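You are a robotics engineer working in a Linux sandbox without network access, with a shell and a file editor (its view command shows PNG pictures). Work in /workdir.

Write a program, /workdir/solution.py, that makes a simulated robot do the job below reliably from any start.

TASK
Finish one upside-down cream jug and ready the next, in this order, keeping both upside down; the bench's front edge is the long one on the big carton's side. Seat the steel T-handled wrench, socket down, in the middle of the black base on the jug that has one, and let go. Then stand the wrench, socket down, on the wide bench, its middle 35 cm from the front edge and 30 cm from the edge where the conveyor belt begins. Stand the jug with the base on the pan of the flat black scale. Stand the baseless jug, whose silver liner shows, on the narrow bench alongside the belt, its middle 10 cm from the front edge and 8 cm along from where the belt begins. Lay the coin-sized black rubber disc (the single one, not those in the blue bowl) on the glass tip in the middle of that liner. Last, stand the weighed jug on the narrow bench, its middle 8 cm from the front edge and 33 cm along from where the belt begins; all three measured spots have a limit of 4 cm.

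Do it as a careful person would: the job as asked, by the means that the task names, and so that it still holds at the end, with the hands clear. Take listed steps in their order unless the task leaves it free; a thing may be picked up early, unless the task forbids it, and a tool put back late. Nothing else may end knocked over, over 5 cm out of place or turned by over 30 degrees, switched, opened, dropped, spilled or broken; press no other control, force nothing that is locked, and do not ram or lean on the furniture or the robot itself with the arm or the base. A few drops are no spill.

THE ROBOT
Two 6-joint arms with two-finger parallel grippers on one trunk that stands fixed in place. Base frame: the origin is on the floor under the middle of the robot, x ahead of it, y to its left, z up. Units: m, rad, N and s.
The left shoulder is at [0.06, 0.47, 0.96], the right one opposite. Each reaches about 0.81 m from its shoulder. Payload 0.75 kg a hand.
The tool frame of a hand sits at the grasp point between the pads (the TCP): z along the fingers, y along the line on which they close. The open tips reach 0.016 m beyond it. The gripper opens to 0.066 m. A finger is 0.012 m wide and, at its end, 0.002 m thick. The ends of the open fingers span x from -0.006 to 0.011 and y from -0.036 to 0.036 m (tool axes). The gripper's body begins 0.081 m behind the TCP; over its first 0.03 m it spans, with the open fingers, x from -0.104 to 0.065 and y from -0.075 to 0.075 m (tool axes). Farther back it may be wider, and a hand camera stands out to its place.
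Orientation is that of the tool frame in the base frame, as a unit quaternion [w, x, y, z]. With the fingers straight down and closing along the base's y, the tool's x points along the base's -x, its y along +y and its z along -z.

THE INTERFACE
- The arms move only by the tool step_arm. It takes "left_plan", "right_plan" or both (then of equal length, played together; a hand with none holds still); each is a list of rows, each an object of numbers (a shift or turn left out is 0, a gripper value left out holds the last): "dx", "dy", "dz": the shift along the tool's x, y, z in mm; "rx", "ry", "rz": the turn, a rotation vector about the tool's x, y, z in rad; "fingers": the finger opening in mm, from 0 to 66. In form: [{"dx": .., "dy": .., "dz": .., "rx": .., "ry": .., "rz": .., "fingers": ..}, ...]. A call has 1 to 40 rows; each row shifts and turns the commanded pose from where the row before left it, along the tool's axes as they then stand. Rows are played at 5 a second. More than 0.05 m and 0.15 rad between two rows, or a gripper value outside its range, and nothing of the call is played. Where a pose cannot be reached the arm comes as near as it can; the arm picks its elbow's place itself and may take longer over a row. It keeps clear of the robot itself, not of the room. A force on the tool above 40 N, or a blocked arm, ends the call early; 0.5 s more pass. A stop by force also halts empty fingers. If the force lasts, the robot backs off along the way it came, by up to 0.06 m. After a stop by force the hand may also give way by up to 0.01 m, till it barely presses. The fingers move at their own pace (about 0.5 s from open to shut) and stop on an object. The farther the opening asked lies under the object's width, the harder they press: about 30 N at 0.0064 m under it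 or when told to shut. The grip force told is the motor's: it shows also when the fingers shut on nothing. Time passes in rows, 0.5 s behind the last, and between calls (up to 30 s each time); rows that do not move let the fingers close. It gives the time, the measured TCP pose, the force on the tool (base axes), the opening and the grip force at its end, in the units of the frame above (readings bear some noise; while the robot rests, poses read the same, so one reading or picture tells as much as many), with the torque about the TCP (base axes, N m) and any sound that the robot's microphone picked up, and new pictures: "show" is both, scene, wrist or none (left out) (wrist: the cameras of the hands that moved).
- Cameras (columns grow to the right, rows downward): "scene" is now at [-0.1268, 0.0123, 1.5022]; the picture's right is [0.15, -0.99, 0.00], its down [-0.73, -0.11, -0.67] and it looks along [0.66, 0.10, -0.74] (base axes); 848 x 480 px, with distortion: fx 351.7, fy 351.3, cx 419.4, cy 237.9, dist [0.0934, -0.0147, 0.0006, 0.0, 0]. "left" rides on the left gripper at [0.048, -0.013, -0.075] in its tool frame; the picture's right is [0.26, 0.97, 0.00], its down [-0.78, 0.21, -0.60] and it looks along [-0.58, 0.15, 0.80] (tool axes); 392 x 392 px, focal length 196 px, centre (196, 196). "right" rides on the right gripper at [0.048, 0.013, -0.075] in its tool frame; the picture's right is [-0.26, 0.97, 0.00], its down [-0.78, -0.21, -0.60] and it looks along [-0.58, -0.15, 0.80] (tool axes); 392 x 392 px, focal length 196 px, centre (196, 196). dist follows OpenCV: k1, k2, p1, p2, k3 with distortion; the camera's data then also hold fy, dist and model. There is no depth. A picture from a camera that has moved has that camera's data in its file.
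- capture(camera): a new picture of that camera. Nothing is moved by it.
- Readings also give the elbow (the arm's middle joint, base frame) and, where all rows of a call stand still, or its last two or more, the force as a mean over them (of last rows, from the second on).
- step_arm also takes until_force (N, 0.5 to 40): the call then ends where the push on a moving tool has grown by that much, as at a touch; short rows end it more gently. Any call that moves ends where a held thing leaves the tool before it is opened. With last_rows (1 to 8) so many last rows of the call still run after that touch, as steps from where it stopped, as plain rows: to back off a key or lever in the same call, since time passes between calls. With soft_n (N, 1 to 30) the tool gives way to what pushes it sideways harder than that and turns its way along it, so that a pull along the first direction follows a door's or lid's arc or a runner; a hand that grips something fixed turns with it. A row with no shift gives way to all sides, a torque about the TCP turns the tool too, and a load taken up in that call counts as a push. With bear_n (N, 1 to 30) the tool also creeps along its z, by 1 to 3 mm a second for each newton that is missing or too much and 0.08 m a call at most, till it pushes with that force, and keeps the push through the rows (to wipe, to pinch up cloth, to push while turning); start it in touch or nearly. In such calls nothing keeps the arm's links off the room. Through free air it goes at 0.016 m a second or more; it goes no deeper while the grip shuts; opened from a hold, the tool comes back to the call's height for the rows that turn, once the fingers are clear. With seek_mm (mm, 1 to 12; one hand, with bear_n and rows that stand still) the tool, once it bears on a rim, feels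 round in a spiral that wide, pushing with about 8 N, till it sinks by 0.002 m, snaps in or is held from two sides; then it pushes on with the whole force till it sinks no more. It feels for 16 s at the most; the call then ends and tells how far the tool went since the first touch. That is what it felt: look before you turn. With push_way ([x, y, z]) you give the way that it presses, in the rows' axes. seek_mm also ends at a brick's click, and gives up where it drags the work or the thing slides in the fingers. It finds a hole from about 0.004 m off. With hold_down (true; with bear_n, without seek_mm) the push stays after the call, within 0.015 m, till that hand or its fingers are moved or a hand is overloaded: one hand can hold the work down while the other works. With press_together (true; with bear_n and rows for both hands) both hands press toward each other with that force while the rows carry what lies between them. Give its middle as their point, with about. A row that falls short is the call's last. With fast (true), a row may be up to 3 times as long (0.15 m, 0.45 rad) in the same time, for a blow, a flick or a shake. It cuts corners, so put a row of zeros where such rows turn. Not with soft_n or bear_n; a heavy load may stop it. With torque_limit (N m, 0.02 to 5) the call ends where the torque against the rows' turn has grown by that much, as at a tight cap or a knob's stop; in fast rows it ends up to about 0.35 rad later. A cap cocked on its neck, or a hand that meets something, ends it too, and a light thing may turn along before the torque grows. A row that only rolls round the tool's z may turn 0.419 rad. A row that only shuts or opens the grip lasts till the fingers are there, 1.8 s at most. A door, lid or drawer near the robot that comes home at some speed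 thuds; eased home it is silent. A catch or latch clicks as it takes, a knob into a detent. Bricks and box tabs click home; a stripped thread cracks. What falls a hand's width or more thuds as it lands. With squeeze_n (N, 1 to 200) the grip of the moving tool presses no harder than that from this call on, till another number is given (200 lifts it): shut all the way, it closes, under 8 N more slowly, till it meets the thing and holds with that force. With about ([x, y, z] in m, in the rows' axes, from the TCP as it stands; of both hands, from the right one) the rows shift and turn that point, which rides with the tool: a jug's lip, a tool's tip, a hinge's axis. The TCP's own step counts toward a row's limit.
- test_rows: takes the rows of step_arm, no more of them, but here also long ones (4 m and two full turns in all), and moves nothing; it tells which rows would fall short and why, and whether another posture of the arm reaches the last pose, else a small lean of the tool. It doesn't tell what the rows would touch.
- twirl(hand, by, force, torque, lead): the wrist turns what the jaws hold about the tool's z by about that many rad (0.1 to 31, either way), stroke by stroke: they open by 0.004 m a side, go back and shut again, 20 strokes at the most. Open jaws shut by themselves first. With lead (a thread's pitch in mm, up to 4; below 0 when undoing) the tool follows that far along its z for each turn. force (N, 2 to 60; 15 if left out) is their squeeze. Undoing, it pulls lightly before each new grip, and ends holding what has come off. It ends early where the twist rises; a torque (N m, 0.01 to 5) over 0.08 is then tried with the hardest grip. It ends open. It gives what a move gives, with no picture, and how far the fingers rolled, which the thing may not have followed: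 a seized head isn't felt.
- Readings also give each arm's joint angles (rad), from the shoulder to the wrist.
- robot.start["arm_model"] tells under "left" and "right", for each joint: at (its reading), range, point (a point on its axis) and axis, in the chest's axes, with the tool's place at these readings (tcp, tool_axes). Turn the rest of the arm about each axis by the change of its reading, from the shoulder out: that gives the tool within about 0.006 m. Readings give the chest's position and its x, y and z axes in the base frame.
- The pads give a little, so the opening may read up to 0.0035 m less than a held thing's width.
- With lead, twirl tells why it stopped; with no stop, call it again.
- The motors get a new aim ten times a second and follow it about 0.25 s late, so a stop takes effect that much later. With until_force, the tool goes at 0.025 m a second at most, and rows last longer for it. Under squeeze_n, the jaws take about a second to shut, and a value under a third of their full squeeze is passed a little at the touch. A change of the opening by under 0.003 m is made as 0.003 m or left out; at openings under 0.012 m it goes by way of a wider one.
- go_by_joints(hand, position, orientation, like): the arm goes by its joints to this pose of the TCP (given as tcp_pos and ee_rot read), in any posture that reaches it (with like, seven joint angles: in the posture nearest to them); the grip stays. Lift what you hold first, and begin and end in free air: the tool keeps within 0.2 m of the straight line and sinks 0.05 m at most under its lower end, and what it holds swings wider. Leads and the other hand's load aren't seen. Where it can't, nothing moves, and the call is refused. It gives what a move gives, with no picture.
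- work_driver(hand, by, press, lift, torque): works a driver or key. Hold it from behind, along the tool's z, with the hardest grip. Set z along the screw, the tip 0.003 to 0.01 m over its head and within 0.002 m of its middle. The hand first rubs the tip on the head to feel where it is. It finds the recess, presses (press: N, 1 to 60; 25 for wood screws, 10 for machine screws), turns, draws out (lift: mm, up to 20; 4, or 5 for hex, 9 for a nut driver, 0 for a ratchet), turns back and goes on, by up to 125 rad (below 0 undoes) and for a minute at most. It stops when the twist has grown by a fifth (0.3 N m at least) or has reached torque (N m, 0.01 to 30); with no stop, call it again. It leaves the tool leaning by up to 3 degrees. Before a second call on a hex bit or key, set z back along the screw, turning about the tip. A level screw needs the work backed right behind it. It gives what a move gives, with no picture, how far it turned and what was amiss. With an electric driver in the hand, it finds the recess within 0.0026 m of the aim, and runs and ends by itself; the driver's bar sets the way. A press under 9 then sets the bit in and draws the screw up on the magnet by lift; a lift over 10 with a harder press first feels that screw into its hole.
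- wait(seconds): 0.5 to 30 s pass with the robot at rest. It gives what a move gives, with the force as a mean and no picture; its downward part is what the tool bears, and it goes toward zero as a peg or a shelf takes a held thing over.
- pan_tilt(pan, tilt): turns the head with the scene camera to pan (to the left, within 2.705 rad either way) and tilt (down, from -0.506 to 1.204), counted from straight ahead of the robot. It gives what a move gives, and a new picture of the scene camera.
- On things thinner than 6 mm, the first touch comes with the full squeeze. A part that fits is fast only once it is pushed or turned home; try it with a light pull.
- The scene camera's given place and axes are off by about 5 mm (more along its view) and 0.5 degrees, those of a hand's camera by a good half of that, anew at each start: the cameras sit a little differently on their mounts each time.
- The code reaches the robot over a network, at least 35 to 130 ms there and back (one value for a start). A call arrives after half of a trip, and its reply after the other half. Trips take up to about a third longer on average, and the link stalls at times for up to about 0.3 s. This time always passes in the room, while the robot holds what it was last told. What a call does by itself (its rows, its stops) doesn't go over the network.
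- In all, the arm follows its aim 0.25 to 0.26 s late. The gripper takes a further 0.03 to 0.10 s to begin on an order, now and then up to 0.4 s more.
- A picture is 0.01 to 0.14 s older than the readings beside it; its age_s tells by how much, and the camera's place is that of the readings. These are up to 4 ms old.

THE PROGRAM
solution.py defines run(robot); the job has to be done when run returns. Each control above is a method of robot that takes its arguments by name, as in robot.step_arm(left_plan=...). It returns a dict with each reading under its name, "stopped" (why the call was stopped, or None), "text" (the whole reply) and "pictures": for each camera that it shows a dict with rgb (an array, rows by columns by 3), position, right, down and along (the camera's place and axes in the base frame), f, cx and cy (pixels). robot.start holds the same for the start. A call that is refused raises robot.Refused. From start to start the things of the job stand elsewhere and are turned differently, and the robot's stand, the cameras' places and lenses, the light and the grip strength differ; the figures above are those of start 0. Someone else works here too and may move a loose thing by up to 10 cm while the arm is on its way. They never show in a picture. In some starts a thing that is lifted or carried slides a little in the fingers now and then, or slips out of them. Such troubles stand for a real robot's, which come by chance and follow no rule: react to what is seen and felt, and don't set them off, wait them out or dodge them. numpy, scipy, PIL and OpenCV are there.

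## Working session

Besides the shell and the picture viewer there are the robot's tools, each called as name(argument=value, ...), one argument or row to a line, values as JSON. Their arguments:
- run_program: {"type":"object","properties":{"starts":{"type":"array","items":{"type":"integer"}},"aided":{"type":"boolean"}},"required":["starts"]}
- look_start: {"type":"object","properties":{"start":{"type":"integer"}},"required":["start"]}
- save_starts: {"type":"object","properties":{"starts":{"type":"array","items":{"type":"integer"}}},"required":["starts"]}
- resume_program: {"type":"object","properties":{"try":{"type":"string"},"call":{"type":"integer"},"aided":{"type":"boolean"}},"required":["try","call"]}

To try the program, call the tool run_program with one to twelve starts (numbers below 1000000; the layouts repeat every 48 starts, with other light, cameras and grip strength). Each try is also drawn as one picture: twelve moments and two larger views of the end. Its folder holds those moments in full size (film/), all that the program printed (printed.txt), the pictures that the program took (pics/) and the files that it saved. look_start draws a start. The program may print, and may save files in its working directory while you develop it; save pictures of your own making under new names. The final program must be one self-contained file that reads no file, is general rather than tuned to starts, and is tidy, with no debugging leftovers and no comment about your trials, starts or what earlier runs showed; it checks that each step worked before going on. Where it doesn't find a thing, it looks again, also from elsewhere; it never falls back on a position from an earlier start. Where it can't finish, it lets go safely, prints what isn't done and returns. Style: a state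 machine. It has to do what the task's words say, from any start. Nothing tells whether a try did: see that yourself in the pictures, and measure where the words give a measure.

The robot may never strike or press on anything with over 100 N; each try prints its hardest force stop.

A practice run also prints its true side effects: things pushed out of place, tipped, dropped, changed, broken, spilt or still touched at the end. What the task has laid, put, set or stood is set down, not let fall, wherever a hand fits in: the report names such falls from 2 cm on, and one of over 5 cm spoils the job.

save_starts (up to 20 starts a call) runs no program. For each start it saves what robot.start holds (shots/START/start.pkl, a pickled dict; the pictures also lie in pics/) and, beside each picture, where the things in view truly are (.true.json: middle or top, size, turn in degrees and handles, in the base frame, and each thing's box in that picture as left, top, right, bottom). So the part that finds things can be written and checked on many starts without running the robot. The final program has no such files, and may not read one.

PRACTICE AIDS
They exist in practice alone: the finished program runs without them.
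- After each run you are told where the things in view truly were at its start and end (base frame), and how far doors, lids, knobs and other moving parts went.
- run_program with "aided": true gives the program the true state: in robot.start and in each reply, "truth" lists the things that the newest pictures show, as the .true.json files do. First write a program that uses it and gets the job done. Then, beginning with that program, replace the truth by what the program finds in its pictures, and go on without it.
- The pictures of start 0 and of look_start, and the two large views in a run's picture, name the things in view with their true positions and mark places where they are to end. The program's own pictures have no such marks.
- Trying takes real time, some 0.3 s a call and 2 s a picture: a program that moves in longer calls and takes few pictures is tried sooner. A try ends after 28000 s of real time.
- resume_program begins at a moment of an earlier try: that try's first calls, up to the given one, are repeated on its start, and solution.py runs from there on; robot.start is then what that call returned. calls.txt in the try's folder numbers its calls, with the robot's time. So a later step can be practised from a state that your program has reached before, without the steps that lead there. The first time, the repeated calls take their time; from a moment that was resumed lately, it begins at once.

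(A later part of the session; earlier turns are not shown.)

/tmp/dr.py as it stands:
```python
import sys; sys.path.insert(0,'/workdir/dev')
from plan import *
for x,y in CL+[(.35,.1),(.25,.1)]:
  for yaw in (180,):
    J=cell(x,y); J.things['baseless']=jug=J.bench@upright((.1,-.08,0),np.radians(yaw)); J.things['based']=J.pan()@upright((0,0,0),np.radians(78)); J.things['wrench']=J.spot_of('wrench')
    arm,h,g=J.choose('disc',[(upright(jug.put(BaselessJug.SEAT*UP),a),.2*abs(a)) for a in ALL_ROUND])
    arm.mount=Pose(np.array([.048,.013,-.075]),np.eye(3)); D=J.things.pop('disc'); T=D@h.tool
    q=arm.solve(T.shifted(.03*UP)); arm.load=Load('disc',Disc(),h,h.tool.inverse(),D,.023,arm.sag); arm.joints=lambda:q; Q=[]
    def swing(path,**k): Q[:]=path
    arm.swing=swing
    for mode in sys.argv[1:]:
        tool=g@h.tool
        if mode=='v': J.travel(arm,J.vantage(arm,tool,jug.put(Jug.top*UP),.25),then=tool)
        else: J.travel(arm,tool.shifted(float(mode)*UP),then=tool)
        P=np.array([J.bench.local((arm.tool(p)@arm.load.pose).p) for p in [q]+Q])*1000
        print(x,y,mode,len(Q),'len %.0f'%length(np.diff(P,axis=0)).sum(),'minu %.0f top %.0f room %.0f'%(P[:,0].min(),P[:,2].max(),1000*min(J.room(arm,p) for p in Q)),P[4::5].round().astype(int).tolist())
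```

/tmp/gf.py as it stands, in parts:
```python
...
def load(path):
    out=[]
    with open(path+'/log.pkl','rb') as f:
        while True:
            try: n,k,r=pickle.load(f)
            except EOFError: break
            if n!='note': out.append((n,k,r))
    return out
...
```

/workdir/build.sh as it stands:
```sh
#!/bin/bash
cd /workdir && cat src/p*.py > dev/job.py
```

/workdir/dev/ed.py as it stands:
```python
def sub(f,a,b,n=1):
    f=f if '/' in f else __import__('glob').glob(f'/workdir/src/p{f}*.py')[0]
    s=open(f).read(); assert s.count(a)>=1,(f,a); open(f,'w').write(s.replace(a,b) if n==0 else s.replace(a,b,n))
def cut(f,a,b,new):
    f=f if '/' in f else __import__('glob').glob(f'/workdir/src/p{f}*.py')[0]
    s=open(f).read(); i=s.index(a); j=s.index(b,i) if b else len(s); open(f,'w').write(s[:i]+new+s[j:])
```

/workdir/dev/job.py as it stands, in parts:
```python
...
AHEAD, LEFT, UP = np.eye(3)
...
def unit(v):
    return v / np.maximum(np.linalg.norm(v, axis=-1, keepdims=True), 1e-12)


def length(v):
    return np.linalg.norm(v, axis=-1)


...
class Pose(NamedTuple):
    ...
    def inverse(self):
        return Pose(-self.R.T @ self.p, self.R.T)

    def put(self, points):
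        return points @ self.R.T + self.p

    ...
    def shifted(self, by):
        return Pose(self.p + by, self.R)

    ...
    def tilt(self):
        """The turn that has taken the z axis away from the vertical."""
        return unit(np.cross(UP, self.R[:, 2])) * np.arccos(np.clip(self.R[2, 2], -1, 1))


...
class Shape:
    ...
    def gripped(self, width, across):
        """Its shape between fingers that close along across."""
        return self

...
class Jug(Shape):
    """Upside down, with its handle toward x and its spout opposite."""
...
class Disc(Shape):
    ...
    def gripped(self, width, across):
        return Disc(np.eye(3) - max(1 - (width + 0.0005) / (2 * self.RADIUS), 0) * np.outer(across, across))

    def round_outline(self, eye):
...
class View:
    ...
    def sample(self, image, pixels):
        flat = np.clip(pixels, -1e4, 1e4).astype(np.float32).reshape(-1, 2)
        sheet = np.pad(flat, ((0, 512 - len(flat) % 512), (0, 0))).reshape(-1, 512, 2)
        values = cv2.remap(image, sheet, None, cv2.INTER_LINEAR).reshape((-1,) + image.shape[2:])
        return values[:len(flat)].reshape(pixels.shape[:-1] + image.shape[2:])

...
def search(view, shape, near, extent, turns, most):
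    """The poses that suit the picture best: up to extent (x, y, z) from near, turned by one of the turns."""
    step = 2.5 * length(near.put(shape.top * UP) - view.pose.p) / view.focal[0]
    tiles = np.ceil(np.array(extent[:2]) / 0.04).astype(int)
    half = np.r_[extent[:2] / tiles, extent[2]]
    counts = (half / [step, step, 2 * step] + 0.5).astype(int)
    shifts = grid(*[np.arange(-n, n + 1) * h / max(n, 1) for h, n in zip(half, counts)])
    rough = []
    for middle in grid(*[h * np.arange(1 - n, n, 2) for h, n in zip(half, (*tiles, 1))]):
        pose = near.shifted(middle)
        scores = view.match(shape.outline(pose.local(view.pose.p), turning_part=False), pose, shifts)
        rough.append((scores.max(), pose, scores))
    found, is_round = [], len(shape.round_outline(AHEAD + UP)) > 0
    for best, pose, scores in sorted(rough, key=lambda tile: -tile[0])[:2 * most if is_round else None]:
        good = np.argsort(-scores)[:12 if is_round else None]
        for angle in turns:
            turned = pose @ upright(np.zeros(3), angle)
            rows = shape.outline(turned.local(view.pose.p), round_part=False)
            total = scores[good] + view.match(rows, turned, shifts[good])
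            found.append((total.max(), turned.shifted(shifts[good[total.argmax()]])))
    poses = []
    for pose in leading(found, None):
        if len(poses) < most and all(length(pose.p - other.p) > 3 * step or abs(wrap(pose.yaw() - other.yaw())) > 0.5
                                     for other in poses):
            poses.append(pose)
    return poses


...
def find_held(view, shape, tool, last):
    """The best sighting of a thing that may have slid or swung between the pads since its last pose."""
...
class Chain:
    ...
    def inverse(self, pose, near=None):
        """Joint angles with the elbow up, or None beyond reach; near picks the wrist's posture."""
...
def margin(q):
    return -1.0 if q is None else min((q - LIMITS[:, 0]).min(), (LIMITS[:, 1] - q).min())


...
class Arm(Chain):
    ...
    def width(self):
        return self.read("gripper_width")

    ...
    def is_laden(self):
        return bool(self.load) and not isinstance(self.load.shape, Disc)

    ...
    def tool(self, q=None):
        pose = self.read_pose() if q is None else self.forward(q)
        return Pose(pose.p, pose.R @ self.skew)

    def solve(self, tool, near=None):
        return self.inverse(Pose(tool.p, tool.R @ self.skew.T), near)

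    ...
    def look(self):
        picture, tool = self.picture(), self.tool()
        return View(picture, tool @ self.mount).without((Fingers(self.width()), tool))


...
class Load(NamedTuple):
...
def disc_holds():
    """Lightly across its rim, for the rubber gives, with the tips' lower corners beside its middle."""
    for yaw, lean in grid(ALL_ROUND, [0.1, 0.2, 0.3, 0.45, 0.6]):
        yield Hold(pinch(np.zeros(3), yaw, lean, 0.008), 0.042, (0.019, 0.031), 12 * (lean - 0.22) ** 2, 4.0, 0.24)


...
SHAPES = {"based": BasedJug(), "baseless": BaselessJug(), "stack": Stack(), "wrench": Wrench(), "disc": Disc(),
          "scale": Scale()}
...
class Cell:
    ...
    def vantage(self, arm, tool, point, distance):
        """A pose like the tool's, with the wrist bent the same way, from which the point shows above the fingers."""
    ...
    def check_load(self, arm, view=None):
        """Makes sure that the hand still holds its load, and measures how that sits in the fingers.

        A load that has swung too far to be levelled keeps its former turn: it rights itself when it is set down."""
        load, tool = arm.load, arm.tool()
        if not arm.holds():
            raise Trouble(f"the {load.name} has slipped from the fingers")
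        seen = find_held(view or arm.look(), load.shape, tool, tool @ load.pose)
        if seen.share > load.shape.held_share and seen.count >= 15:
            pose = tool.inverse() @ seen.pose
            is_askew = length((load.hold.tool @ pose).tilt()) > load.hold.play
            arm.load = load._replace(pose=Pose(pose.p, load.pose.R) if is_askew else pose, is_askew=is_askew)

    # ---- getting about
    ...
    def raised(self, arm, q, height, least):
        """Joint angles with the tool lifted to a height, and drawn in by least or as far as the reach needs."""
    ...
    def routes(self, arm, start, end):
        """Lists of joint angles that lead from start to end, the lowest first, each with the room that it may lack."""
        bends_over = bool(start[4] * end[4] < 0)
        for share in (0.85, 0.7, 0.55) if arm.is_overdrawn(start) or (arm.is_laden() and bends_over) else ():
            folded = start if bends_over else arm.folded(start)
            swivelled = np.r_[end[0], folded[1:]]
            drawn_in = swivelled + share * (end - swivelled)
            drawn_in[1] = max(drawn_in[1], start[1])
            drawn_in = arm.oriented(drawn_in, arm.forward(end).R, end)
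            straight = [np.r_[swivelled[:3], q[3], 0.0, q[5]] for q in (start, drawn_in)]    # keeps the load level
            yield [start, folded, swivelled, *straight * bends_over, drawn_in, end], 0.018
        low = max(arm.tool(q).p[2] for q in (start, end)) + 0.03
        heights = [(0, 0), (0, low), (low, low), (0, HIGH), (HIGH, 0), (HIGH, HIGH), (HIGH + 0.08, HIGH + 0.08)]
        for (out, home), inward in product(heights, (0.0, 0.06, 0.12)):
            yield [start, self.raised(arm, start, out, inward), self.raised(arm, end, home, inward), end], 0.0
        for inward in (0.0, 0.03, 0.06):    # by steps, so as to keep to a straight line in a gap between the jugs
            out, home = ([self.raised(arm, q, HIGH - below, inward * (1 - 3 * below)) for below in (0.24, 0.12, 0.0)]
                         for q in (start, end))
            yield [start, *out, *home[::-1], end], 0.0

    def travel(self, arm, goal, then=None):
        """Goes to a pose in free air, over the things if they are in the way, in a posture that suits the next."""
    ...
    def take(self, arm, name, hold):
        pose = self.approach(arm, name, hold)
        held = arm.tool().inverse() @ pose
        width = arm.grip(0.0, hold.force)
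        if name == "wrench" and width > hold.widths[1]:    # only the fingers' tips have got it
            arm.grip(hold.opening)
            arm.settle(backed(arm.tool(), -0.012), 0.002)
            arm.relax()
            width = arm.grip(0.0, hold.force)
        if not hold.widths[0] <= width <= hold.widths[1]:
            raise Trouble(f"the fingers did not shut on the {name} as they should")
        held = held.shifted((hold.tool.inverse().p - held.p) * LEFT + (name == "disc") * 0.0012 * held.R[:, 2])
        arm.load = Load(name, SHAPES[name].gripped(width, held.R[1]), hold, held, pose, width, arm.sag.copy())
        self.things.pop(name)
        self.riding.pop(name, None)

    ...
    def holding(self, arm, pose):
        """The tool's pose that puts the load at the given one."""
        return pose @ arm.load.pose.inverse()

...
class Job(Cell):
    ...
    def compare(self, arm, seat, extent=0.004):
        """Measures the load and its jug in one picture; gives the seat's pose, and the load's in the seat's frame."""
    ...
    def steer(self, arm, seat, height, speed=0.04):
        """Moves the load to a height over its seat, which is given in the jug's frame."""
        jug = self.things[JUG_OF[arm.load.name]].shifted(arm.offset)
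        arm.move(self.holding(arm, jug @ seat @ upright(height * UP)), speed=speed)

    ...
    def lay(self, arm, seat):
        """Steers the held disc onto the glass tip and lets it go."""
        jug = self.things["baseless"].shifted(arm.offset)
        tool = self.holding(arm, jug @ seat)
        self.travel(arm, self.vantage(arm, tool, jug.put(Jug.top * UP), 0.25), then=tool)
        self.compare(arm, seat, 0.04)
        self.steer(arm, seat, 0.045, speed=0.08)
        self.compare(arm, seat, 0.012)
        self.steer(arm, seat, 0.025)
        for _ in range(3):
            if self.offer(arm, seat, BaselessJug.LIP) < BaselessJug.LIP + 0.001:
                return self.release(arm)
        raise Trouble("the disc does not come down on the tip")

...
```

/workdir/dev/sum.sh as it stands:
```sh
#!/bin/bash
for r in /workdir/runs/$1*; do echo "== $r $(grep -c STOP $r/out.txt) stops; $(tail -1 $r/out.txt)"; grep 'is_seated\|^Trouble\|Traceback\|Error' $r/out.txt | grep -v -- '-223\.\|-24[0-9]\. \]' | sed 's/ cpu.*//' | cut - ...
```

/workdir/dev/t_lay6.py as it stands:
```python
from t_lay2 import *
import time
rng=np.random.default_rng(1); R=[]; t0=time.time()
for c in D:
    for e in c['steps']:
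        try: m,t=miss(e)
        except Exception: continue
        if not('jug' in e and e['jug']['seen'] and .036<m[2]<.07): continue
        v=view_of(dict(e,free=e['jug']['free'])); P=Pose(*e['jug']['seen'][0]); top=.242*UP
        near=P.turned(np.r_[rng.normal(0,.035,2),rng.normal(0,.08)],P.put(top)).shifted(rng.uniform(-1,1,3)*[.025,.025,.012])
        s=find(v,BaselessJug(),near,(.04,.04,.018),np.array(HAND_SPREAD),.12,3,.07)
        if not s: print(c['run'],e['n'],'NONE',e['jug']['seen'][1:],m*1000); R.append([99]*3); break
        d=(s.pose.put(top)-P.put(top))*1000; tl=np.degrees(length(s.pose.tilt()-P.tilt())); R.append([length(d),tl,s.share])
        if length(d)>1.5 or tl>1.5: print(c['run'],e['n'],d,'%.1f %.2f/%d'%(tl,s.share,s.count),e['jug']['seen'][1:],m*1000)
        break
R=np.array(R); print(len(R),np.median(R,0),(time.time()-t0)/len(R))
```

```bash
cd /workdir && cp -r src src_bak_1550 && PYTHONPATH=dev python3 - <<'EOF'
from ed import *
sub('2','''        sheet = np.pad(flat, ((0, 512 - len(flat) % 512), (0, 0))).reshape(-1, 512, 2)
''','''        side = int(np.sqrt(len(flat))) + 1
        sheet = np.pad(flat, ((0, side * side - len(flat)), (0, 0))).reshape(side, side, 2)
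''')
sub('2','''    step = 2.5 * length(near.put(shape.top * UP) - view.pose.p) / view.focal[0]
''','''    step = max(2.5 * length(near.put(shape.top * UP) - view.pose.p) / view.focal[0], min(extent[0], 0.04) / 18)
''')
sub('1','''        return Disc(np.eye(3) - max(1 - (width + 0.0005) / (2 * self.RADIUS), 0) * np.outer(across, across))
''','''        """The rim looks less squashed than the fingers read, for their pads give too."""
        return Disc(np.eye(3) - max(0.74 - 0.71 * width / (2 * self.RADIUS), 0) * np.outer(across, across))
''')
sub('5','''        arm.load = Load(name, SHAPES[name].gripped(width, held.R[1]), hold, held, pose, width, arm.sag.copy())
''','''        arm.load = Load(name, SHAPES[name], hold, held, pose, width, arm.sag.copy())
''')
sub('5','''        seen = find_held(view or arm.look(), load.shape, tool, tool @ load.pose)
        if seen.share > load.shape.held_share and seen.count >= 15:
            pose = tool.inverse() @ seen.pose
            is_askew = length((load.hold.tool @ pose).tilt()) > load.hold.play
            arm.load = load._replace(pose=Pose(pose.p, load.pose.R) if is_askew else pose, is_askew=is_askew)
''','''        shape = SHAPES[load.name].gripped(arm.width(), load.pose.R[1])
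        seen = find_held(view or arm.look(), shape, tool, tool @ load.pose)
        if seen.share > shape.held_share and seen.count >= 15:
            pose = tool.inverse() @ seen.pose
            is_askew = length((load.hold.tool @ pose).tilt()) > load.hold.play
            arm.load = load._replace(shape=shape, pose=Pose(pose.p, load.pose.R) if is_askew else pose,
                                     is_askew=is_askew)
''')
EOF
./build.sh; timeout 560 ./py dev/t_lay6.py 2>&1 | tail -30
```

```text
035_start3 180 [ 1.1  1.7 -0.3] 1.1 0.89/141 (np.float64(0.9225806451612903), 143) [-4.8  1.2 41.8]
57 [0.1 0.1 0.9] 1.1105049827642608
```

```bash
cd /workdir && timeout 500 ./py /tmp/dr.py v .06 2>&1 | cut -c1-260
```

```text
0.25 0 v 35 len 514 minu 33 top 390 room 25 [[77, -262, 69], [67, -270, 123], [59, -276, 205], [50, -284, 266], [33, -297, 363], [59, -230, 380], [72, -136, 390]]
0.25 0 .06 43 len 615 minu 33 top 371 room 25 [[77, -262, 69], [67, -270, 123], [59, -276, 205], [50, -284, 266], [33, -297, 363], [52, -246, 370], [65, -153, 367], [74, -114, 343]]
0.25 0.05 v 33 len 504 minu 37 top 385 room 27 [[75, -261, 78], [68, -271, 127], [57, -282, 224], [50, -288, 289], [39, -298, 363], [76, -206, 381]]
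0.25 0.05 .06 42 len 617 minu 37 top 371 room 27 [[75, -261, 78], [68, -271, 127], [57, -282, 224], [50, -288, 289], [38, -299, 363], [61, -230, 371], [68, -142, 364], [85, -104, 324]]
0.3 0 v 32 len 499 minu 30 top 386 room 27 [[75, -261, 77], [66, -269, 127], [53, -277, 224], [46, -282, 290], [33, -289, 364], [76, -189, 382]]
0.3 0 .06 40 len 613 minu 30 top 369 room 27 [[75, -261, 77], [66, -269, 127], [53, -277, 224], [46, -282, 290], [32, -290, 363], [59, -203, 369], [61, -125, 362], [97, -83, 289]]
0.3 0.05 v 33 len 501 minu 33 top 384 room 31 [[75, -263, 77], [67, -271, 127], [55, -280, 224], [48, -286, 289], [35, -294, 363], [59, -199, 380]]
0.3 0.05 .06 43 len 615 minu 33 top 372 room 31 [[75, -263, 77], [67, -271, 127], [55, -280, 224], [48, -286, 289], [35, -295, 363], [57, -225, 372], [64, -139, 365], [79, -107, 333]]
0.3 0.1 v 34 len 480 minu 37 top 372 room 36 [[77, -265, 78], [68, -272, 127], [58, -283, 224], [49, -291, 303], [38, -291, 361], [50, -215, 363], [63, -165, 372]]
0.3 0.1 .06 41 len 614 minu 37 top 364 room 36 [[77, -265, 78], [68, -272, 127], [58, -283, 224], [49, -291, 303], [39, -289, 363], [56, -192, 364], [66, -129, 362], [94, -89, 300]]
0.35 0 v 31 len 495 minu 28 top 384 room 31 [[75, -262, 77], [65, -268, 129], [49, -278, 236], [40, -283, 315], [35, -273, 366], [59, -160, 382]]
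0.35 0 .06 41 len 612 minu 28 top 369 room 31 [[75, -262, 77], [65, -268, 129], [49, -278, 236], [40, -283, 315], [33, -279, 364], [57, -189, 369], [58, -122, 362], [92, -88, 300]]
0.35 0.05 v 33 len 482 minu 31 top 372 room 36 [[75, -262, 78], [66, -269, 127], [53, -278, 224], [44, -284, 302], [35, -285, 361], [49, -203, 365]]
0.35 0.05 .06 40 len 614 minu 31 top 364 room 36 [[75, -262, 78], [66, -269, 127], [53, -278, 224], [44, -284, 302], [37, -283, 363], [62, -183, 364], [63, -122, 358], [98, -82, 288]]
0.35 0.1 v 28 len 478 minu 34 top 372 room 36 [[74, -264, 87], [66, -271, 146], [51, -285, 242], [36, -296, 353], [55, -235, 367]]
0.35 0.1 .06 43 len 616 minu 34 top 369 room 36 [[74, -264, 87], [66, -271, 146], [51, -285, 242], [36, -296, 353], [46, -271, 366], [65, -190, 369], [63, -129, 362], [83, -102, 324]]
0.25 0.1 v 35 len 508 minu 41 top 384 room 36 [[78, -265, 78], [69, -273, 127], [60, -285, 224], [53, -291, 290], [41, -302, 363], [52, -221, 376], [58, -143, 384]]
0.25 0.1 .06 42 len 615 minu 41 top 366 room 36 [[78, -265, 78], [69, -273, 127], [60, -285, 224], [53, -291, 290], [41, -302, 362], [56, -217, 366], [69, -135, 362], [89, -99, 316]]
```

```bash
cd /workdir && PYTHONPATH=dev python3 - <<'EOF'
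from ed import *
sub('5','''        low = max(arm.tool(q).p[2] for q in (start, end)) + 0.03
        heights =''','''        first, last = arm.tool(start), arm.tool(end)
        for inward in (0.0, 0.015, 0.03, 0.045) if arm.load and not arm.is_laden() else ():
            brink = arm.solve(last.shifted(0.6 * (first.p - last.p) * [1, 1, 0]), end)
            if margin(brink) > 0.06:    # the light disc goes no higher than its goal
                yield [start, self.raised(arm, start, (first.p[2] + last.p[2]) / 2, inward), brink, end], 0.008
        low = max(first.p[2], last.p[2]) + 0.03
        heights =''')
sub('6','''        """Steers the held disc onto the glass tip and lets it go."""
        jug = self.things["baseless"].shifted(arm.offset)
        tool = self.holding(arm, jug @ seat)
        self.travel(arm, self.vantage(arm, tool, jug.put(Jug.top * UP), 0.25), then=tool)
        self.compare(arm, seat, 0.04)
        self.steer(arm, seat, 0.045, speed=0.08)
''','''        """Steers the held disc onto the glass tip, which looks a little nearer than it is, and lets it go."""
        jug = self.things["baseless"].shifted(arm.offset)
        tool = self.holding(arm, jug @ seat)
        seat = seat.shifted(-0.0006 * unit(jug.R.T @ tool.R[:, 0] * [1, 1, 0]))
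        self.travel(arm, tool.shifted(0.06 * UP), then=tool)
        self.compare(arm, seat, 0.04)
        self.steer(arm, seat, 0.04, speed=0.06)
''')
sub('4','[0.1, 0.2, 0.3, 0.45, 0.6]','[0.1, 0.2, 0.3, 0.45, 0.6, 0.75]')
EOF
./build.sh; timeout 500 ./py /tmp/dr.py .06 2>&1 | cut -c1-260
```

```text
0.25 0 .06 33 len 401 minu 56 top 286 room 25 [[78, -261, 64], [63, -273, 138], [61, -271, 165], [84, -218, 233], [88, -188, 283], [99, -125, 286]]
0.25 0.05 .06 34 len 402 minu 58 top 286 room 27 [[76, -259, 70], [61, -277, 146], [66, -266, 172], [84, -214, 239], [88, -188, 283], [98, -133, 286], [100, -80, 283]]
0.3 0 .06 32 len 400 minu 55 top 286 room 27 [[76, -259, 70], [58, -273, 146], [64, -261, 175], [86, -208, 248], [89, -184, 283], [101, -108, 285]]
0.3 0.05 .06 34 len 401 minu 57 top 287 room 27 [[75, -263, 76], [58, -278, 153], [69, -255, 183], [87, -205, 253], [89, -185, 283], [100, -125, 287], [100, -80, 283]]
0.3 0.1 .06 37 len 391 minu 69 top 287 room 28 [[82, -262, 85], [69, -270, 156], [76, -253, 180], [85, -216, 235], [88, -189, 281], [95, -159, 286], [101, -96, 285]]
0.35 0 .06 32 len 399 minu 54 top 286 room 28 [[75, -261, 76], [55, -274, 153], [69, -250, 187], [87, -199, 262], [91, -177, 284], [101, -103, 285]]
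0.35 0.05 .06 32 len 390 minu 68 top 286 room 31 [[78, -257, 85], [68, -269, 156], [78, -236, 199], [87, -193, 272], [93, -168, 285], [101, -99, 285]]
0.35 0.1 .06 34 len 391 minu 69 top 288 room 33 [[78, -258, 84], [69, -270, 157], [81, -229, 208], [88, -189, 280], [95, -164, 286], [102, -108, 287], [100, -80, 283]]
0.25 0.1 .06 42 len 615 minu 41 top 366 room 36 [[78, -265, 78], [69, -273, 127], [60, -285, 224], [53, -291, 290], [41, -302, 362], [56, -217, 366], [69, -135, 362], [89, -99, 316]]
```

```bash
cd /workdir && grep -v ' S \|check_load\|held H\|by_joints' runs/042_start56/out.txt | cut -c1-170 | sed -n '/lay_disc/,$p' | head -50; cat dev/exp_resume.py; cat dev/state.py; for r in 039 040 041 042; do dev/sum.sh $r | cut -c1-200; done | head -150
```

```text
#148 lay_disc t=308.6 socket w [650. 308. 756.] y-91 t0 z0.72; based va [ 553. -202.  859.] y78 t0 z0.738; baseless [375. -78. 841.] y-178 t0 z0.72; rubber t [ 380. -260.
  #148-148 is_seated False true [ -20.  -182.9 -223. ] t0 dyaw 43.0 cpu 0.0
  #149-149 choose right z [0.08, 0.28, -0.96] p [ 380.6 -258.7  737.6] q [ 26.2  29.5 122.2  41.1  21.6 -84.8] dyaw 1 q [ 45.   23.7  78.   10.9  63.5 -33.1] cpu 0.1
  #151 find H Disc 1.00/43 [ 384.2 -262.9  722.3] yaw -1.0 tilt [-0.2 -1.1] d [ 9.4 -3.9  0.8]
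  #153 find H Disc 1.00/76 [ 382.3 -262.5  721.5] yaw -1.0 tilt [-0.  -1.3] d [-1.9  0.3 -0.7]
  #155 find H Disc 1.00/85 [ 380.5 -262.5  721.4] yaw -1.0 tilt [-0.2  0. ] d [-0.1 -0.  -0.1]
  #160 find H Disc 1.00/92 [ 380.4 -262.5  721.7] yaw -1.0 tilt [-0.5  0.2] d [-0.1 -0.1  0.3]
  #154-160 straddle_disc [0.7 2.3 0.4] cpu 0.1
  #149-161 take w 25.2 off [ 0.7 -0.9  1.8] skew [-0.2  0.5 -0.3] held-nominal [0.2 0.5 1.7] cpu 0.2
  #164 STOP stretch 0.512 the right arm was stopped: stopped in row 33 (right hand): the held thing left the tool; the commanded pose is now the measured one
Trouble while laying the disc on the glass tip: the right arm was stopped: stopped in row 33 (right hand): the held thing left the tool; the commanded pose is now the mea
#164 let_go t=339.2 
#164 lay_disc t=339.2 socket w [650. 308. 756.] y-91 t0 z0.72; based va [ 553. -202.  859.] y78 t0 z0.738; baseless [375. -78. 841.] y-178 t0 z0.72; rubber t [ 359. -152.
  #165 find H BaselessJug 0.78/113 [398.  -72.4 723.3] yaw -178.2 tilt [0.6 0.1] d [-5.7  6.7  1.5]
  #165 rest H Disc 0.41/13 [404.3 -81.5 953. ] yaw -3.9 tilt [-21.9  14.2] d [ 6.2 -6.   6.5]
  #169 find H BaselessJug 0.92/148 [395.8 -69.4 722.2] yaw 175.0 tilt [1.4 0.3] d [-1.7 -0.3 -1.1]
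  #169 rest H Disc 0.31/21 [397.5 -62.6 948. ] yaw -1.7 tilt [-26.7   2.8] d [ 0.3 15.7  3. ]
  #164-169 is_seated False true [ -41.   -74.9 -223. ] t0 dyaw -24.0 cpu 1.4
  #171-171 choose None cpu 0.1
  #171-171 choose None cpu 0.1
Trouble while laying the disc on the glass tip: no hand can take the disc where it has to go.
#171 let_go t=356.6 
#171 lay_disc t=356.6 socket w [650. 308. 756.] y-91 t0 z0.72; based va [ 553. -202.  859.] y78 t0 z0.738; baseless [375. -78. 841.] y-178 t0 z0.72; rubber t [ 359. -152.
  #171-171 is_seated False true [ -41.   -74.9 -223. ] t0 dyaw -24.0 cpu 0.0
  #176 find H Disc NONE near [ 514.5 -296.6  721.7] 
  #178 find H Disc NONE near [ 497.8 -116.3  721.7] 
  #180 find H Disc NONE near [ 491.2 -476.2  721.7] 
  #183 find H Disc NONE near [552.4 102.6 717. ] 
  #185 find H Disc NONE near [606.4 321.7 717. ] 
Trouble while laying the disc on the glass tip: the disc is not to be found.
#185 let_go t=382.9 
#188 lay_disc t=387.8 socket w [650. 308. 756.] y-91 t0 z0.72; based va [ 553. -202.  859.] y78 t0 z0.738; baseless [375. -78. 841.] y-178 t0 z0.72; rubber t [ 359. -152.
  #189 find H BaselessJug NONE near [398.  -77.4 717.1] 
  #193 find H BaselessJug 0.90/155 [402.6 -77.6 722.1] yaw -174.6 tilt [-0.  -0.7] d [ 2.4 -0.3  0.4]
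  #193 rest H Disc 0.45/30 [385.2 -67.8 947.9] yaw -175.3 tilt [-22.5 -15.3] d [-14.   10.6   2.6]
  #188-193 is_seated False true [ -41.   -74.9 -223. ] t0 dyaw -24.0 cpu 1.3
  #195-195 choose None cpu 0.1
  #195-195 choose None cpu 0.1
Trouble while laying the disc on the glass tip: no hand can take the disc where it has to go.
#195 let_go t=403.7 
#195 lay_disc t=403.7 socket w [650. 308. 756.] y-91 t0 z0.72; based va [ 553. -202.  859.] y78 t0 z0.738; baseless [375. -78. 841.] y-178 t0 z0.72; rubber t [ 359. -152.
  #195-195 is_seated False true [ -41.   -74.9 -223. ] t0 dyaw -24.0 cpu 0.0
  #200 find H Disc NONE near [ 515.9 -296.9  722. ] 
  #202 find H Disc NONE near [ 499.1 -116.6  722. ] 
  #204 find H Disc NONE near [ 492.6 -476.6  722. ] 
  #207 find H Disc NONE near [552.4 102.6 717. ] 
  #209 find H Disc NONE near [606.4 321.7 717. ] 
Trouble while laying the disc on the glass tip: the disc is not to be found.
#209 let_go t=430.1 
#212 lay_disc t=435.1 socket w [650. 308. 756.] y-91 t0 z0.72; based va [ 553. -202.  859.] y78 t0 z0.738; baseless [375. -78. 841.] y-178 t0 z0.72; rubber t [ 359. -152.
import sys; sys.path.insert(0,'/workdir/dev')
import numpy as np, rec, job, stub, traceback
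from job import *
STATE='lay_disc'
def run(robot):
    sys.stdout=open('out.txt','w',buffering=1)
    import shutil; shutil.copy('/workdir/dev/job.py','job.py')
    R=rec.Rec(robot); stub.instrument(R); J=Job(R); rec.restore(J,job)
    for a in J.arms.values(): a.reset()
    J.weighed=True
    J.prepare=lambda:STATE
    try: J.run()
    except Exception: traceback.print_exc(file=sys.stdout)
    sys.stdout=sys.__stdout__
    print(''.join(l for l in open('out.txt') if l[0] not in ' #')[-700:])
import sys,pickle,io,contextlib
from replay import *
run,stop=sys.argv[1],int(sys.argv[2]); S={}
def plain(x):
    if hasattr(x,'_fields'): return (type(x).__name__,[plain(v) for v in x])
    return x
def hook(m,J,F):
    f=m.Arm.send
    def send(a,*p,**k):
        if F.n==stop and not S:
            S.update(arms={h:{n:plain(getattr(b,n)) for n in ('aim','sag','skew','mount','offset','load')} for h,b in J.arms.items()},things={n:plain(p) for n,p in J.things.items()},bench=plain(J.bench)); raise End
        return f(a,*p,**k)
    m.Arm.send=send
with contextlib.redirect_stdout(io.StringIO()): replay(run,stop+5,hook=hook)
pickle.dump(S,open('/workdir/dev/state.pkl','wb')); print(S['arms']['left']['sag'],S['arms']['right']['sag'])
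== /workdir/runs/039_start49 1 stops; calls 274 clock 480.4
  #50-51 is_seated True true [0.2 2.5 0. ] t0 dyaw 0.0
  #237-238 is_seated True true [-0.2 -0.5  1. ] t0 dyaw 15.0
#273 look_over t=478.9 socket w [657. 402. 756.] y-107 t0 z0.72; based va [ 392. -226.  841.] y72 t0 z0.72; baseless [414.  18. 841.] y8 t0 z0.72; rubber t [389.  14. 948.] y-112 t0 z0.944
== /workdir/runs/039_start50 1 stops; calls 493 clock 1025.6
  #85-86 is_seated True true [1.2 0.5 0. ] t0 dyaw 1.0
Trouble while laying the disc on the glass tip: the right arm was stopped: stopped in row 32 (right hand): the held thing left the
  #210-210 is_seated False true [  78.    -2.9 -218. ] t147 dyaw -4.0
Trouble while laying the disc on the glass tip: the disc is not to be found.
  #228-233 is_seated False true ?
Trouble while laying the disc on the glass tip: the disc is not to be found.
  #251-256 is_seated False true ?
Trouble while laying the disc on the glass tip: the disc is not to be found.
  #274-279 is_seated False true ?
Trouble while laying the disc on the glass tip: the disc is not to be found.
  #297-302 is_seated False true ?
Trouble while laying the disc on the glass tip: the disc is not to be found.
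  #320-325 is_seated False true ?
Trouble while laying the disc on the glass tip: the disc is not to be found.
  #343-348 is_seated False true ?
Trouble while laying the disc on the glass tip: the disc is not to be found.
  #366-371 is_seated False true ?
Trouble while laying the disc on the glass tip: the disc is not to be found.
  #389-394 is_seated False true ?
Trouble while laying the disc on the glass tip: the disc is not to be found.
  #412-417 is_seated False true ?
Trouble while laying the disc on the glass tip: the disc is not to be found.
  #435-440 is_seated False true ?
Trouble while laying the disc on the glass tip: no hand can take the disc where it has to go.
  #451-451 is_seated False true ?
Trouble while laying the disc on the glass tip: the disc is not to be found.
  #469-474 is_seated False true ?
Trouble while laying the disc on the glass tip: the disc is not to be found.
== /workdir/runs/039_start54 1 stops; calls 298 clock 613.5
  #51-52 is_seated True true [0.2 0.5 0. ] t0 dyaw 1.0
Trouble while standing the jug with the base on the scale: the right arm was stopped: stopped in row 7 (right hand): the held thin
  #245-246 is_seated False true [1.6 2.3 5. ] t22 dyaw 31.0
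  #262-263 is_seated True true [0.6 0.3 1. ] t0 dyaw 30.0
#297 look_over t=612.1 socket w [641. 305. 756.] y-113 t0 z0.72; based va [ 383. -314.  841.] y77 t0 z0.72; baseless [417. -70. 841.] y10 t0 z0.72; rubber t [393. -74. 948.] y-95 t0 z0.943
== /workdir/runs/039_start56 8 stops; calls 273 clock 541.4
  #44-45 is_seated True true [0.2 0.5 0. ] t0 dyaw 1.0
Trouble while standing the wrench on the wide bench: the left arm was stopped: stopped in row 6 (left hand): the force on the tool
  #237-238 is_seated True true [-0.4 -0.6  1. ] t0 dyaw 35.0
#272 look_over t=540.0 socket w [651. 302. 756.] y156 t0 z0.72; based va [ 381. -310.  841.] y76 t0 z0.72; baseless [371. -79. 841.] y-167 t0 z0.72; rubber t [395. -74. 948.] y-87 t0 z0.944
== /workdir/runs/039_start58 0 stops; calls 283 clock 527.7
  #51-52 is_seated True true [-0.8  0.5  0. ] t0 dyaw 1.0
  #208-209 is_seated False true [-6.1 -5.7  5. ] t26 dyaw -38.0
  #225-226 is_seated False true [  0.9 -15.7   2. ] t22 dyaw -35.0
  #247-248 is_seated True true [0.9 0.3 1. ] t0 dyaw -24.0
#282 look_over t=526.2 socket w [615. 305. 756.] y-128 t0 z0.72; based va [ 331. -323.  841.] y43 t0 z0.72; baseless [360. -84. 841.] y-4 t0 z0.72; rubber t [336. -82. 948.] y-163 t0 z0.944
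== /workdir/runs/039_start60 4 stops; calls 266 clock 524.2
  #46-47 is_seated True true [-0.8  1.5  0. ] t0 dyaw 0.0
Trouble with the wrench: the left arm was stopped: stopped in row 6 (left hand): the force on the tool passed its limit at 40 N (t
  #230-231 is_seated True true [-0.2 -0.   1. ] t0 dyaw -31.0
#265 look_over t=522.8 socket w [692. 289. 756.] y-92 t0 z0.72; based va [ 446. -329.  841.] y57 t0 z0.72; baseless [470. -88. 841.] y-7 t0 z0.72; rubber t [445. -85. 948.] y-83 t0 z0.944
== /workdir/runs/039_start61 158 stops; calls 296 clock 500.3
  #54-55 is_seated True true [0.2 1.5 0. ] t0 dyaw 1.0
Trouble while standing the wrench on the wide bench: the left arm was stopped: stopped in row 13 (left hand): the held thing left 
Trouble with the wrench: the left arm was stopped: stopped in row 6 (left hand): the force on the tool passed its limit at 40 N (t
Trouble with the wrench: the left arm was stopped: stopped in row 6 (left hand): the force on the tool passed its limit at 40 N (t
Trouble while standing the wrench on the wide bench: the left arm was stopped: stopped in row 4 (left hand): the force on the tool
Trouble while standing the wrench on the wide bench: a hand is not free.
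Trouble while standing the wrench on the wide bench: a hand is not free.
Trouble while standing the wrench on the wide bench: a hand is not free.
Trouble while standing the wrench on the wide bench: a hand is not free.
Trouble while standing the wrench on the wide bench: a hand is not free.
Trouble while standing the wrench on the wide bench: a hand is not free.
Trouble while standing the wrench on the wide bench: a hand is not free.
Trouble while standing the wrench on the wide bench: a hand is not free.
Trouble while standing the wrench on the wide bench: a hand is not free.
Trouble while standing the wrench on the wide bench: a hand is not free.
Trouble while standing the wrench on the wide bench: a hand is not free.
== /workdir/runs/039_start62 2 stops; calls 263 clock 535.4
Trouble while seating the wrench in the base: the right arm was stopped: stopped in row 8 (right hand): the held thing left the to
  #68-69 is_seated True true [1.2 1.5 0. ] t0 dyaw 1.0
  #208-209 is_seated True true [0.1 0.3 1. ] t0 dyaw -12.0
Trouble while standing the weighed jug on the narrow bench: the right arm was stopped: stopped in row 6 (right hand): the held thi
#262 look_over t=534.0 socket w [644. 351. 756.] y-114 t0 z0.72; based va [ 384. -268.  841.] y74 t0 z0.72; baseless [395. -39. 841.] y-176 t0 z0.72; rubber t [420. -37. 948.] y-143 t0 z0.944
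== /workdir/runs/039_start66 1 stops; calls 277 clock 538.4
  #59-60 is_seated True true [2.2 1.5 0. ] t0 dyaw 1.0
Trouble while standing the jug with the base on the scale: the right arm was stopped: stopped in row 7 (right hand): the held thin
  #220-221 is_seated False true [-1.9 -1.5  6. ] t23 dyaw 23.0
  #242-243 is_seated True true [ 1.1 -0.5 -0. ] t0 dyaw 21.0
#276 look_over t=537.0 socket w [603. 349. 756.] y-131 t0 z0.72; based va [ 355. -273.  841.] y39 t0 z0.72; baseless [361. -27. 841.] y15 t0 z0.72; rubber t [338. -34. 947.] y-99 t0 z0.943
== /workdir/runs/039_start67 1 stops; calls 330 clock 644.6
  #51-52 is_seated True true [1.2 0.5 0. ] t0 dyaw 0.0
Trouble while standing the wrench on the wide bench: the based is not where it was.
Trouble while laying the disc on the glass tip: the right arm was stopped: stopped in row 6 (right hand): the held thing left the 
  #261-262 is_seated False true [-3.3  0.   6. ] t24 dyaw -1.0
  #293-294 is_seated True true [ 0.5 -1.3  1. ] t0 dyaw -12.0
#329 look_over t=643.3 socket w [703. 351. 756.] y-17 t0 z0.72; based va [ 443. -275.  841.] y49 t0 z0.72; baseless [461. -49. 841.] y-35 t0 z0.72; rubber t [441. -36. 948.] y-92 t0 z0.943
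== /workdir/runs/039_start68 0 stops; calls 309 clock 564.6
  #123-124 is_seated True true [-0.2  1.5  0. ] t0 dyaw 0.0
  #273-274 is_seated True true [ 0.9 -0.6  1. ] t0 dyaw 30.0
#308 look_over t=563.3 socket w [707. 332. 756.] y-77 t0 z0.72; based va [ 433. -271.  841.] y79 t0 z0.72; baseless [464. -43. 841.] y-6 t0 z0.72; rubber t [440. -41. 948.] y-111 t0 z0.944
== /workdir/runs/039_start74 1 stops; calls 220 clock 426.9
  #48-49 is_seated True true [1.2 2.5 0. ] t0 dyaw 1.0
  #186-187 is_seated True true [0.  0.1 1. ] t0 dyaw 19.0
#219 look_over t=425.3 socket w [625. 406. 756.] y-153 t0 z0.72; based va [ 382. -216.  841.] y67 t0 z0.72; baseless [391.  19. 841.] y-178 t0 z0.72; rubber t [416.  20. 948.] y-114 t0 z0.944
== /workdir/runs/040_start106 0 stops; calls 272 clock 520.6
  #48-49 is_seated True true [1.2 1.5 0. ] t0 dyaw -1.0
  #210-215 is_seated False true [-1.1  1.4  5. ] t22 dyaw -30.0
  #236-237 is_seated True true [-0.1  0.4  1. ] t0 dyaw -29.0
#271 look_over t=519.2 socket w [606. 315. 756.] y-132 t0 z0.72; based va [ 341. -317.  841.] y69 t0 z0.72; baseless [358. -80. 841.] y-6 t0 z0.72; rubber t [333. -77. 948.] y-80 t0 z0.944
== /workdir/runs/040_start108 1 stops; calls 237 clock 466.1
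  #56-57 is_seated True true [0.2 0.5 0. ] t0 dyaw 1.0
  #202-203 is_seated True true [1.  0.1 1. ] t0 dyaw -37.0
#236 look_over t=464.7 socket w [710. 296. 756.] y-91 t0 z0.72; based va [ 428. -315.  841.] y65 t0 z0.72; baseless [453. -79. 841.] y-2 t0 z0.72; rubber t [429. -78. 948.] y-84 t0 z0.944
== /workdir/runs/040_start48 0 stops; calls 259 clock 489.4
  #70-71 is_seated True true [0.2 2.5 0. ] t0 dyaw 0.0
  #223-224 is_seated True true [0.5 0.4 1. ] t0 dyaw -29.0
#258 look_over t=488.0 socket w [709. 341. 756.] y-91 t0 z0.72; based va [ 434. -252.  841.] y70 t0 z0.72; baseless [442. -31. 841.] y-160 t0 z0.72; rubber t [466. -22. 948.] y-144 t0 z0.944
== /workdir/runs/040_start50 169 stops; calls 267 clock 486.6
  #45-46 is_seated True true [0.2 0.5 0. ] t0 dyaw 1.0
Trouble while standing the wrench on the wide bench: the left arm was stopped: stopped in row 22 (left hand): the held thing left 
Trouble with the wrench: the left arm was stopped: stopped in row 7 (left hand): the force on the tool passed its limit at 40 N (t
Trouble with the wrench: the left arm was stopped: stopped in row 6 (left hand): the force on the tool passed its limit at 40 N (t
Trouble while standing the wrench on the wide bench: the left arm was stopped: stopped in row 5 (left hand): the force on the tool
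Trouble while standing the wrench on the wide bench: a hand is not free.
Trouble while standing the wrench on the wide bench: a hand is not free.
Trouble while standing the wrench on the wide bench: a hand is not free.
Trouble while standing the wrench on the wide bench: a hand is not free.
Trouble while standing the wrench on the wide bench: a hand is not free.
Trouble while standing the wrench on the wide bench: a hand is not free.
Trouble while standing the wrench on the wide bench: a hand is not free.
Trouble while standing the wrench on the wide bench: a hand is not free.
Trouble while standing the wrench on the wide bench: a hand is not free.
Trouble while standing the wrench on the wide bench: a hand is not free.
Trouble while standing the wrench on the wide bench: a hand is not free.
Trouble while standing the wrench on the wide bench: a hand is not free.
== /workdir/runs/040_start51 2 stops; calls 283 clock 558.9
  #54-55 is_seated True true [-0.8 -0.5  0. ] t0 dyaw 1.0
Trouble while laying the disc on the glass tip: the right arm was stopped: stopped in row 5 (right hand): the held thing left the 
  #207-208 is_seated False true [-7.5 -1.8  5. ] t26 dyaw -1.0
  #229-230 is_seated True true [ 1.5 -0.8 -0. ] t0 dyaw -11.0
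Trouble while standing the weighed jug on the narrow bench: the right arm was stopped: stopped in row 30 (right hand): the held th
#282 look_over t=557.5 socket w [708. 353. 756.] y-130 t0 z0.72; based va [ 436. -273.  841.] y77 t0 z0.72; baseless [469. -28. 841.] y12 t0 z0.72; rubber t [446. -34. 947.] y-134 t0 z0.943
== /workdir/runs/040_start53 0 stops; calls 242 clock 469.2
  #50-51 is_seated True true [1.2 1.5 0. ] t0 dyaw 0.0
  #207-208 is_seated True true [-0.4 -0.6  1. ] t0 dyaw 11.0
#241 look_over t=467.8 socket w [618. 348. 756.] y-102 t0 z0.72; based va [ 340. -268.  841.] y74 t0 z0.72; baseless [335. -38. 841.] y-167 t0 z0.72; rubber t [359. -33. 948.] y-111 t0 z0.944
== /workdir/runs/040_start55 4 stops; calls 312 clock 715.5
Trouble while seating the wrench in the base: the right arm was stopped: stopped in row 6 (right hand): the held thing left the to
  #60-61 is_seated True true [1.2 1.5 0. ] t0 dyaw 1.0
Trouble with the wrench: the left arm was stopped: stopped in row 8 (left hand): the force on the tool passed its limit at 40 N (t
Trouble while standing the wrench on the wide bench: the wrench is not to be found.
Trouble while standing the wrench on the wide bench: the wrench is not where it was.
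Trouble while standing the wrench on the wide bench: the wrench is not where it was.
Trouble while standing the wrench on the wide bench: the wrench is not where it was.
Trouble while standing the wrench on the wide bench: the wrench is not where it was.
```

```bash
cd /workdir && ./py dev/state.py runs/042_start56 164 || ./py dev/state.py 042_start56 164; cp dev/exp_resume.py solution.py; sed -n 160,166p runs/042_start56/calls.txt | cut -c1-150
```

```text
[ 0.005  0.003  0.006 -0.001 -0.007  0.002] [-0.003  0.004  0.001  0.001  0.001 -0.002]
160 325.2 s step_arm
161 328.5 s step_arm
162 330.3 s step_arm
163 331.1 s step_arm
164 339.2 s step_arm
165 340.0 s step_arm
166 344.2 s step_arm
```

resume_program(
  try="042_start56",
  call=164,
  aided=true,
)

```text
start 56: the program ran to its end; ended at 824 s after 227 calls; force stops 2, the hardest at 42 N; side effects: tip guard tipped; tip guard was dropped, not set down; picture: runs/047_start56/film.png
truly, at the start (base frame, m): socket wrench middle [0.388, -0.338, 0.756], turned -136.0 degrees; jug base middle [0.378, -0.172, 0.96], turned 78.0 degrees; end bench top [0.73, 0.75, 0.72], turned -90.0 degrees; based vacuum jug middle [0.383, -0.148, 0.841], turned 78.0 degrees; kitchen scale pan top [0.55, -0.232, 0.738], turned 0.0 degrees; baseless vacuum jug middle [0.425, 0.087, 0.841], turned -168.0 degrees; rubber tip guard middle [0.38, -0.26, 0.724], turned -90.0 degrees; glass tip of the liner top [0.449, 0.092, 0.943], turned 72.0 degrees; jug base middle [0.459, -0.5, 0.896], turned -52.0 degrees; jug base middle [0.461, -0.5, 0.878], turned 80.0 degrees; jug base middle [0.461, -0.5, 0.86], turned -171.0 degrees; jug base middle [0.46, -0.5, 0.842], turned 35.0 degrees; jug base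 middle [0.461, -0.5, 0.824], turned 156.0 degrees; jug base middle [0.46, -0.5, 0.806], turned 62.0 degrees; jug lid middle [0.379, -0.169, 0.729], turned to 0.0 degrees (shut 0.0, open 70.0); jug base middle [0.4, 0.28, 0.734], turned -90.0 degrees
truly, at the end (base frame, m): socket wrench middle [0.65, 0.308, 0.756], turned -91.0 degrees; jug base middle [0.548, -0.226, 0.978], turned 78.0 degrees; end bench top [0.73, 0.75, 0.72], turned -90.0 degrees; based vacuum jug middle [0.553, -0.202, 0.859], turned 78.0 degrees; baseless vacuum jug middle [0.387, -0.061, 0.841], turned -172.0 degrees; rubber tip guard middle [0.41, -0.108, 0.929], turned 95.0 degrees; glass tip of the liner top [0.412, -0.057, 0.943], turned 68.0 degrees; jug base middle [0.459, -0.5, 0.896], turned -52.0 degrees; jug base middle [0.461, -0.5, 0.878], turned 80.0 degrees; jug base middle [0.461, -0.5, 0.86], turned -171.0 degrees; jug base middle [0.46, -0.5, 0.842], turned 35.0 degrees; jug base middle [0.461, -0.5, 0.824], turned 156.0 degrees; jug base middle [0.46, -0.5, 0.806], turned 62.0 degrees; jug base middle [0.376, -0.621, 0.77], turned 108.0 degrees; jug base middle [0.46, -0.5, 0.788], turned -36.0 degrees; jug base middle [0.376, -0.622, 0.752], turned 62.0 degrees
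truly, parts that move: jug lid turns from 0 (shut) to 70 (open) degrees: 0 at the start, 0 to 0 on the way, 0 at the end; kitchen scale tare button slides from 0 (shut) to 2 (open) mm: -0 at the start, -0 to -0 on the way, -0 at the end; jug lid turns from 0 (shut) to 70 (open) degrees: 0 at the start, 0 to 0 on the way, 0 at the end; jug lid turns from 0 (shut) to 70 (open) degrees: 0 at the start, 0 to 0 on the way, 0 at the end; jug lid turns from 0 (shut) to 70 (open) degrees: 0 at the start, 0 to 0 on the way, 0 at the end; jug lid turns from 0 (shut) to 70 (open) degrees: 0 at the start, 0 to 0 on the way, 0 at the end
at 41 N (the readings are from after the stop); the commanded pose is now the measured one.
Trouble while laying the disc on the glass tip: the disc is not to be found.
Trouble while laying the disc on the glass tip: no hand can take the disc where it has to go.
Trouble while laying the disc on the glass tip: the disc is not where it was.
Trouble while laying the disc on the glass tip: the disc is not where it was.
Trouble while laying the disc on the glass tip: the disc is not where it was.
Trouble while laying the disc on the glass tip: the disc is not where it was.
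Not done: laying the disc on the glass tip; standing the weighed jug on the narrow bench; making sure that all still stands.
```

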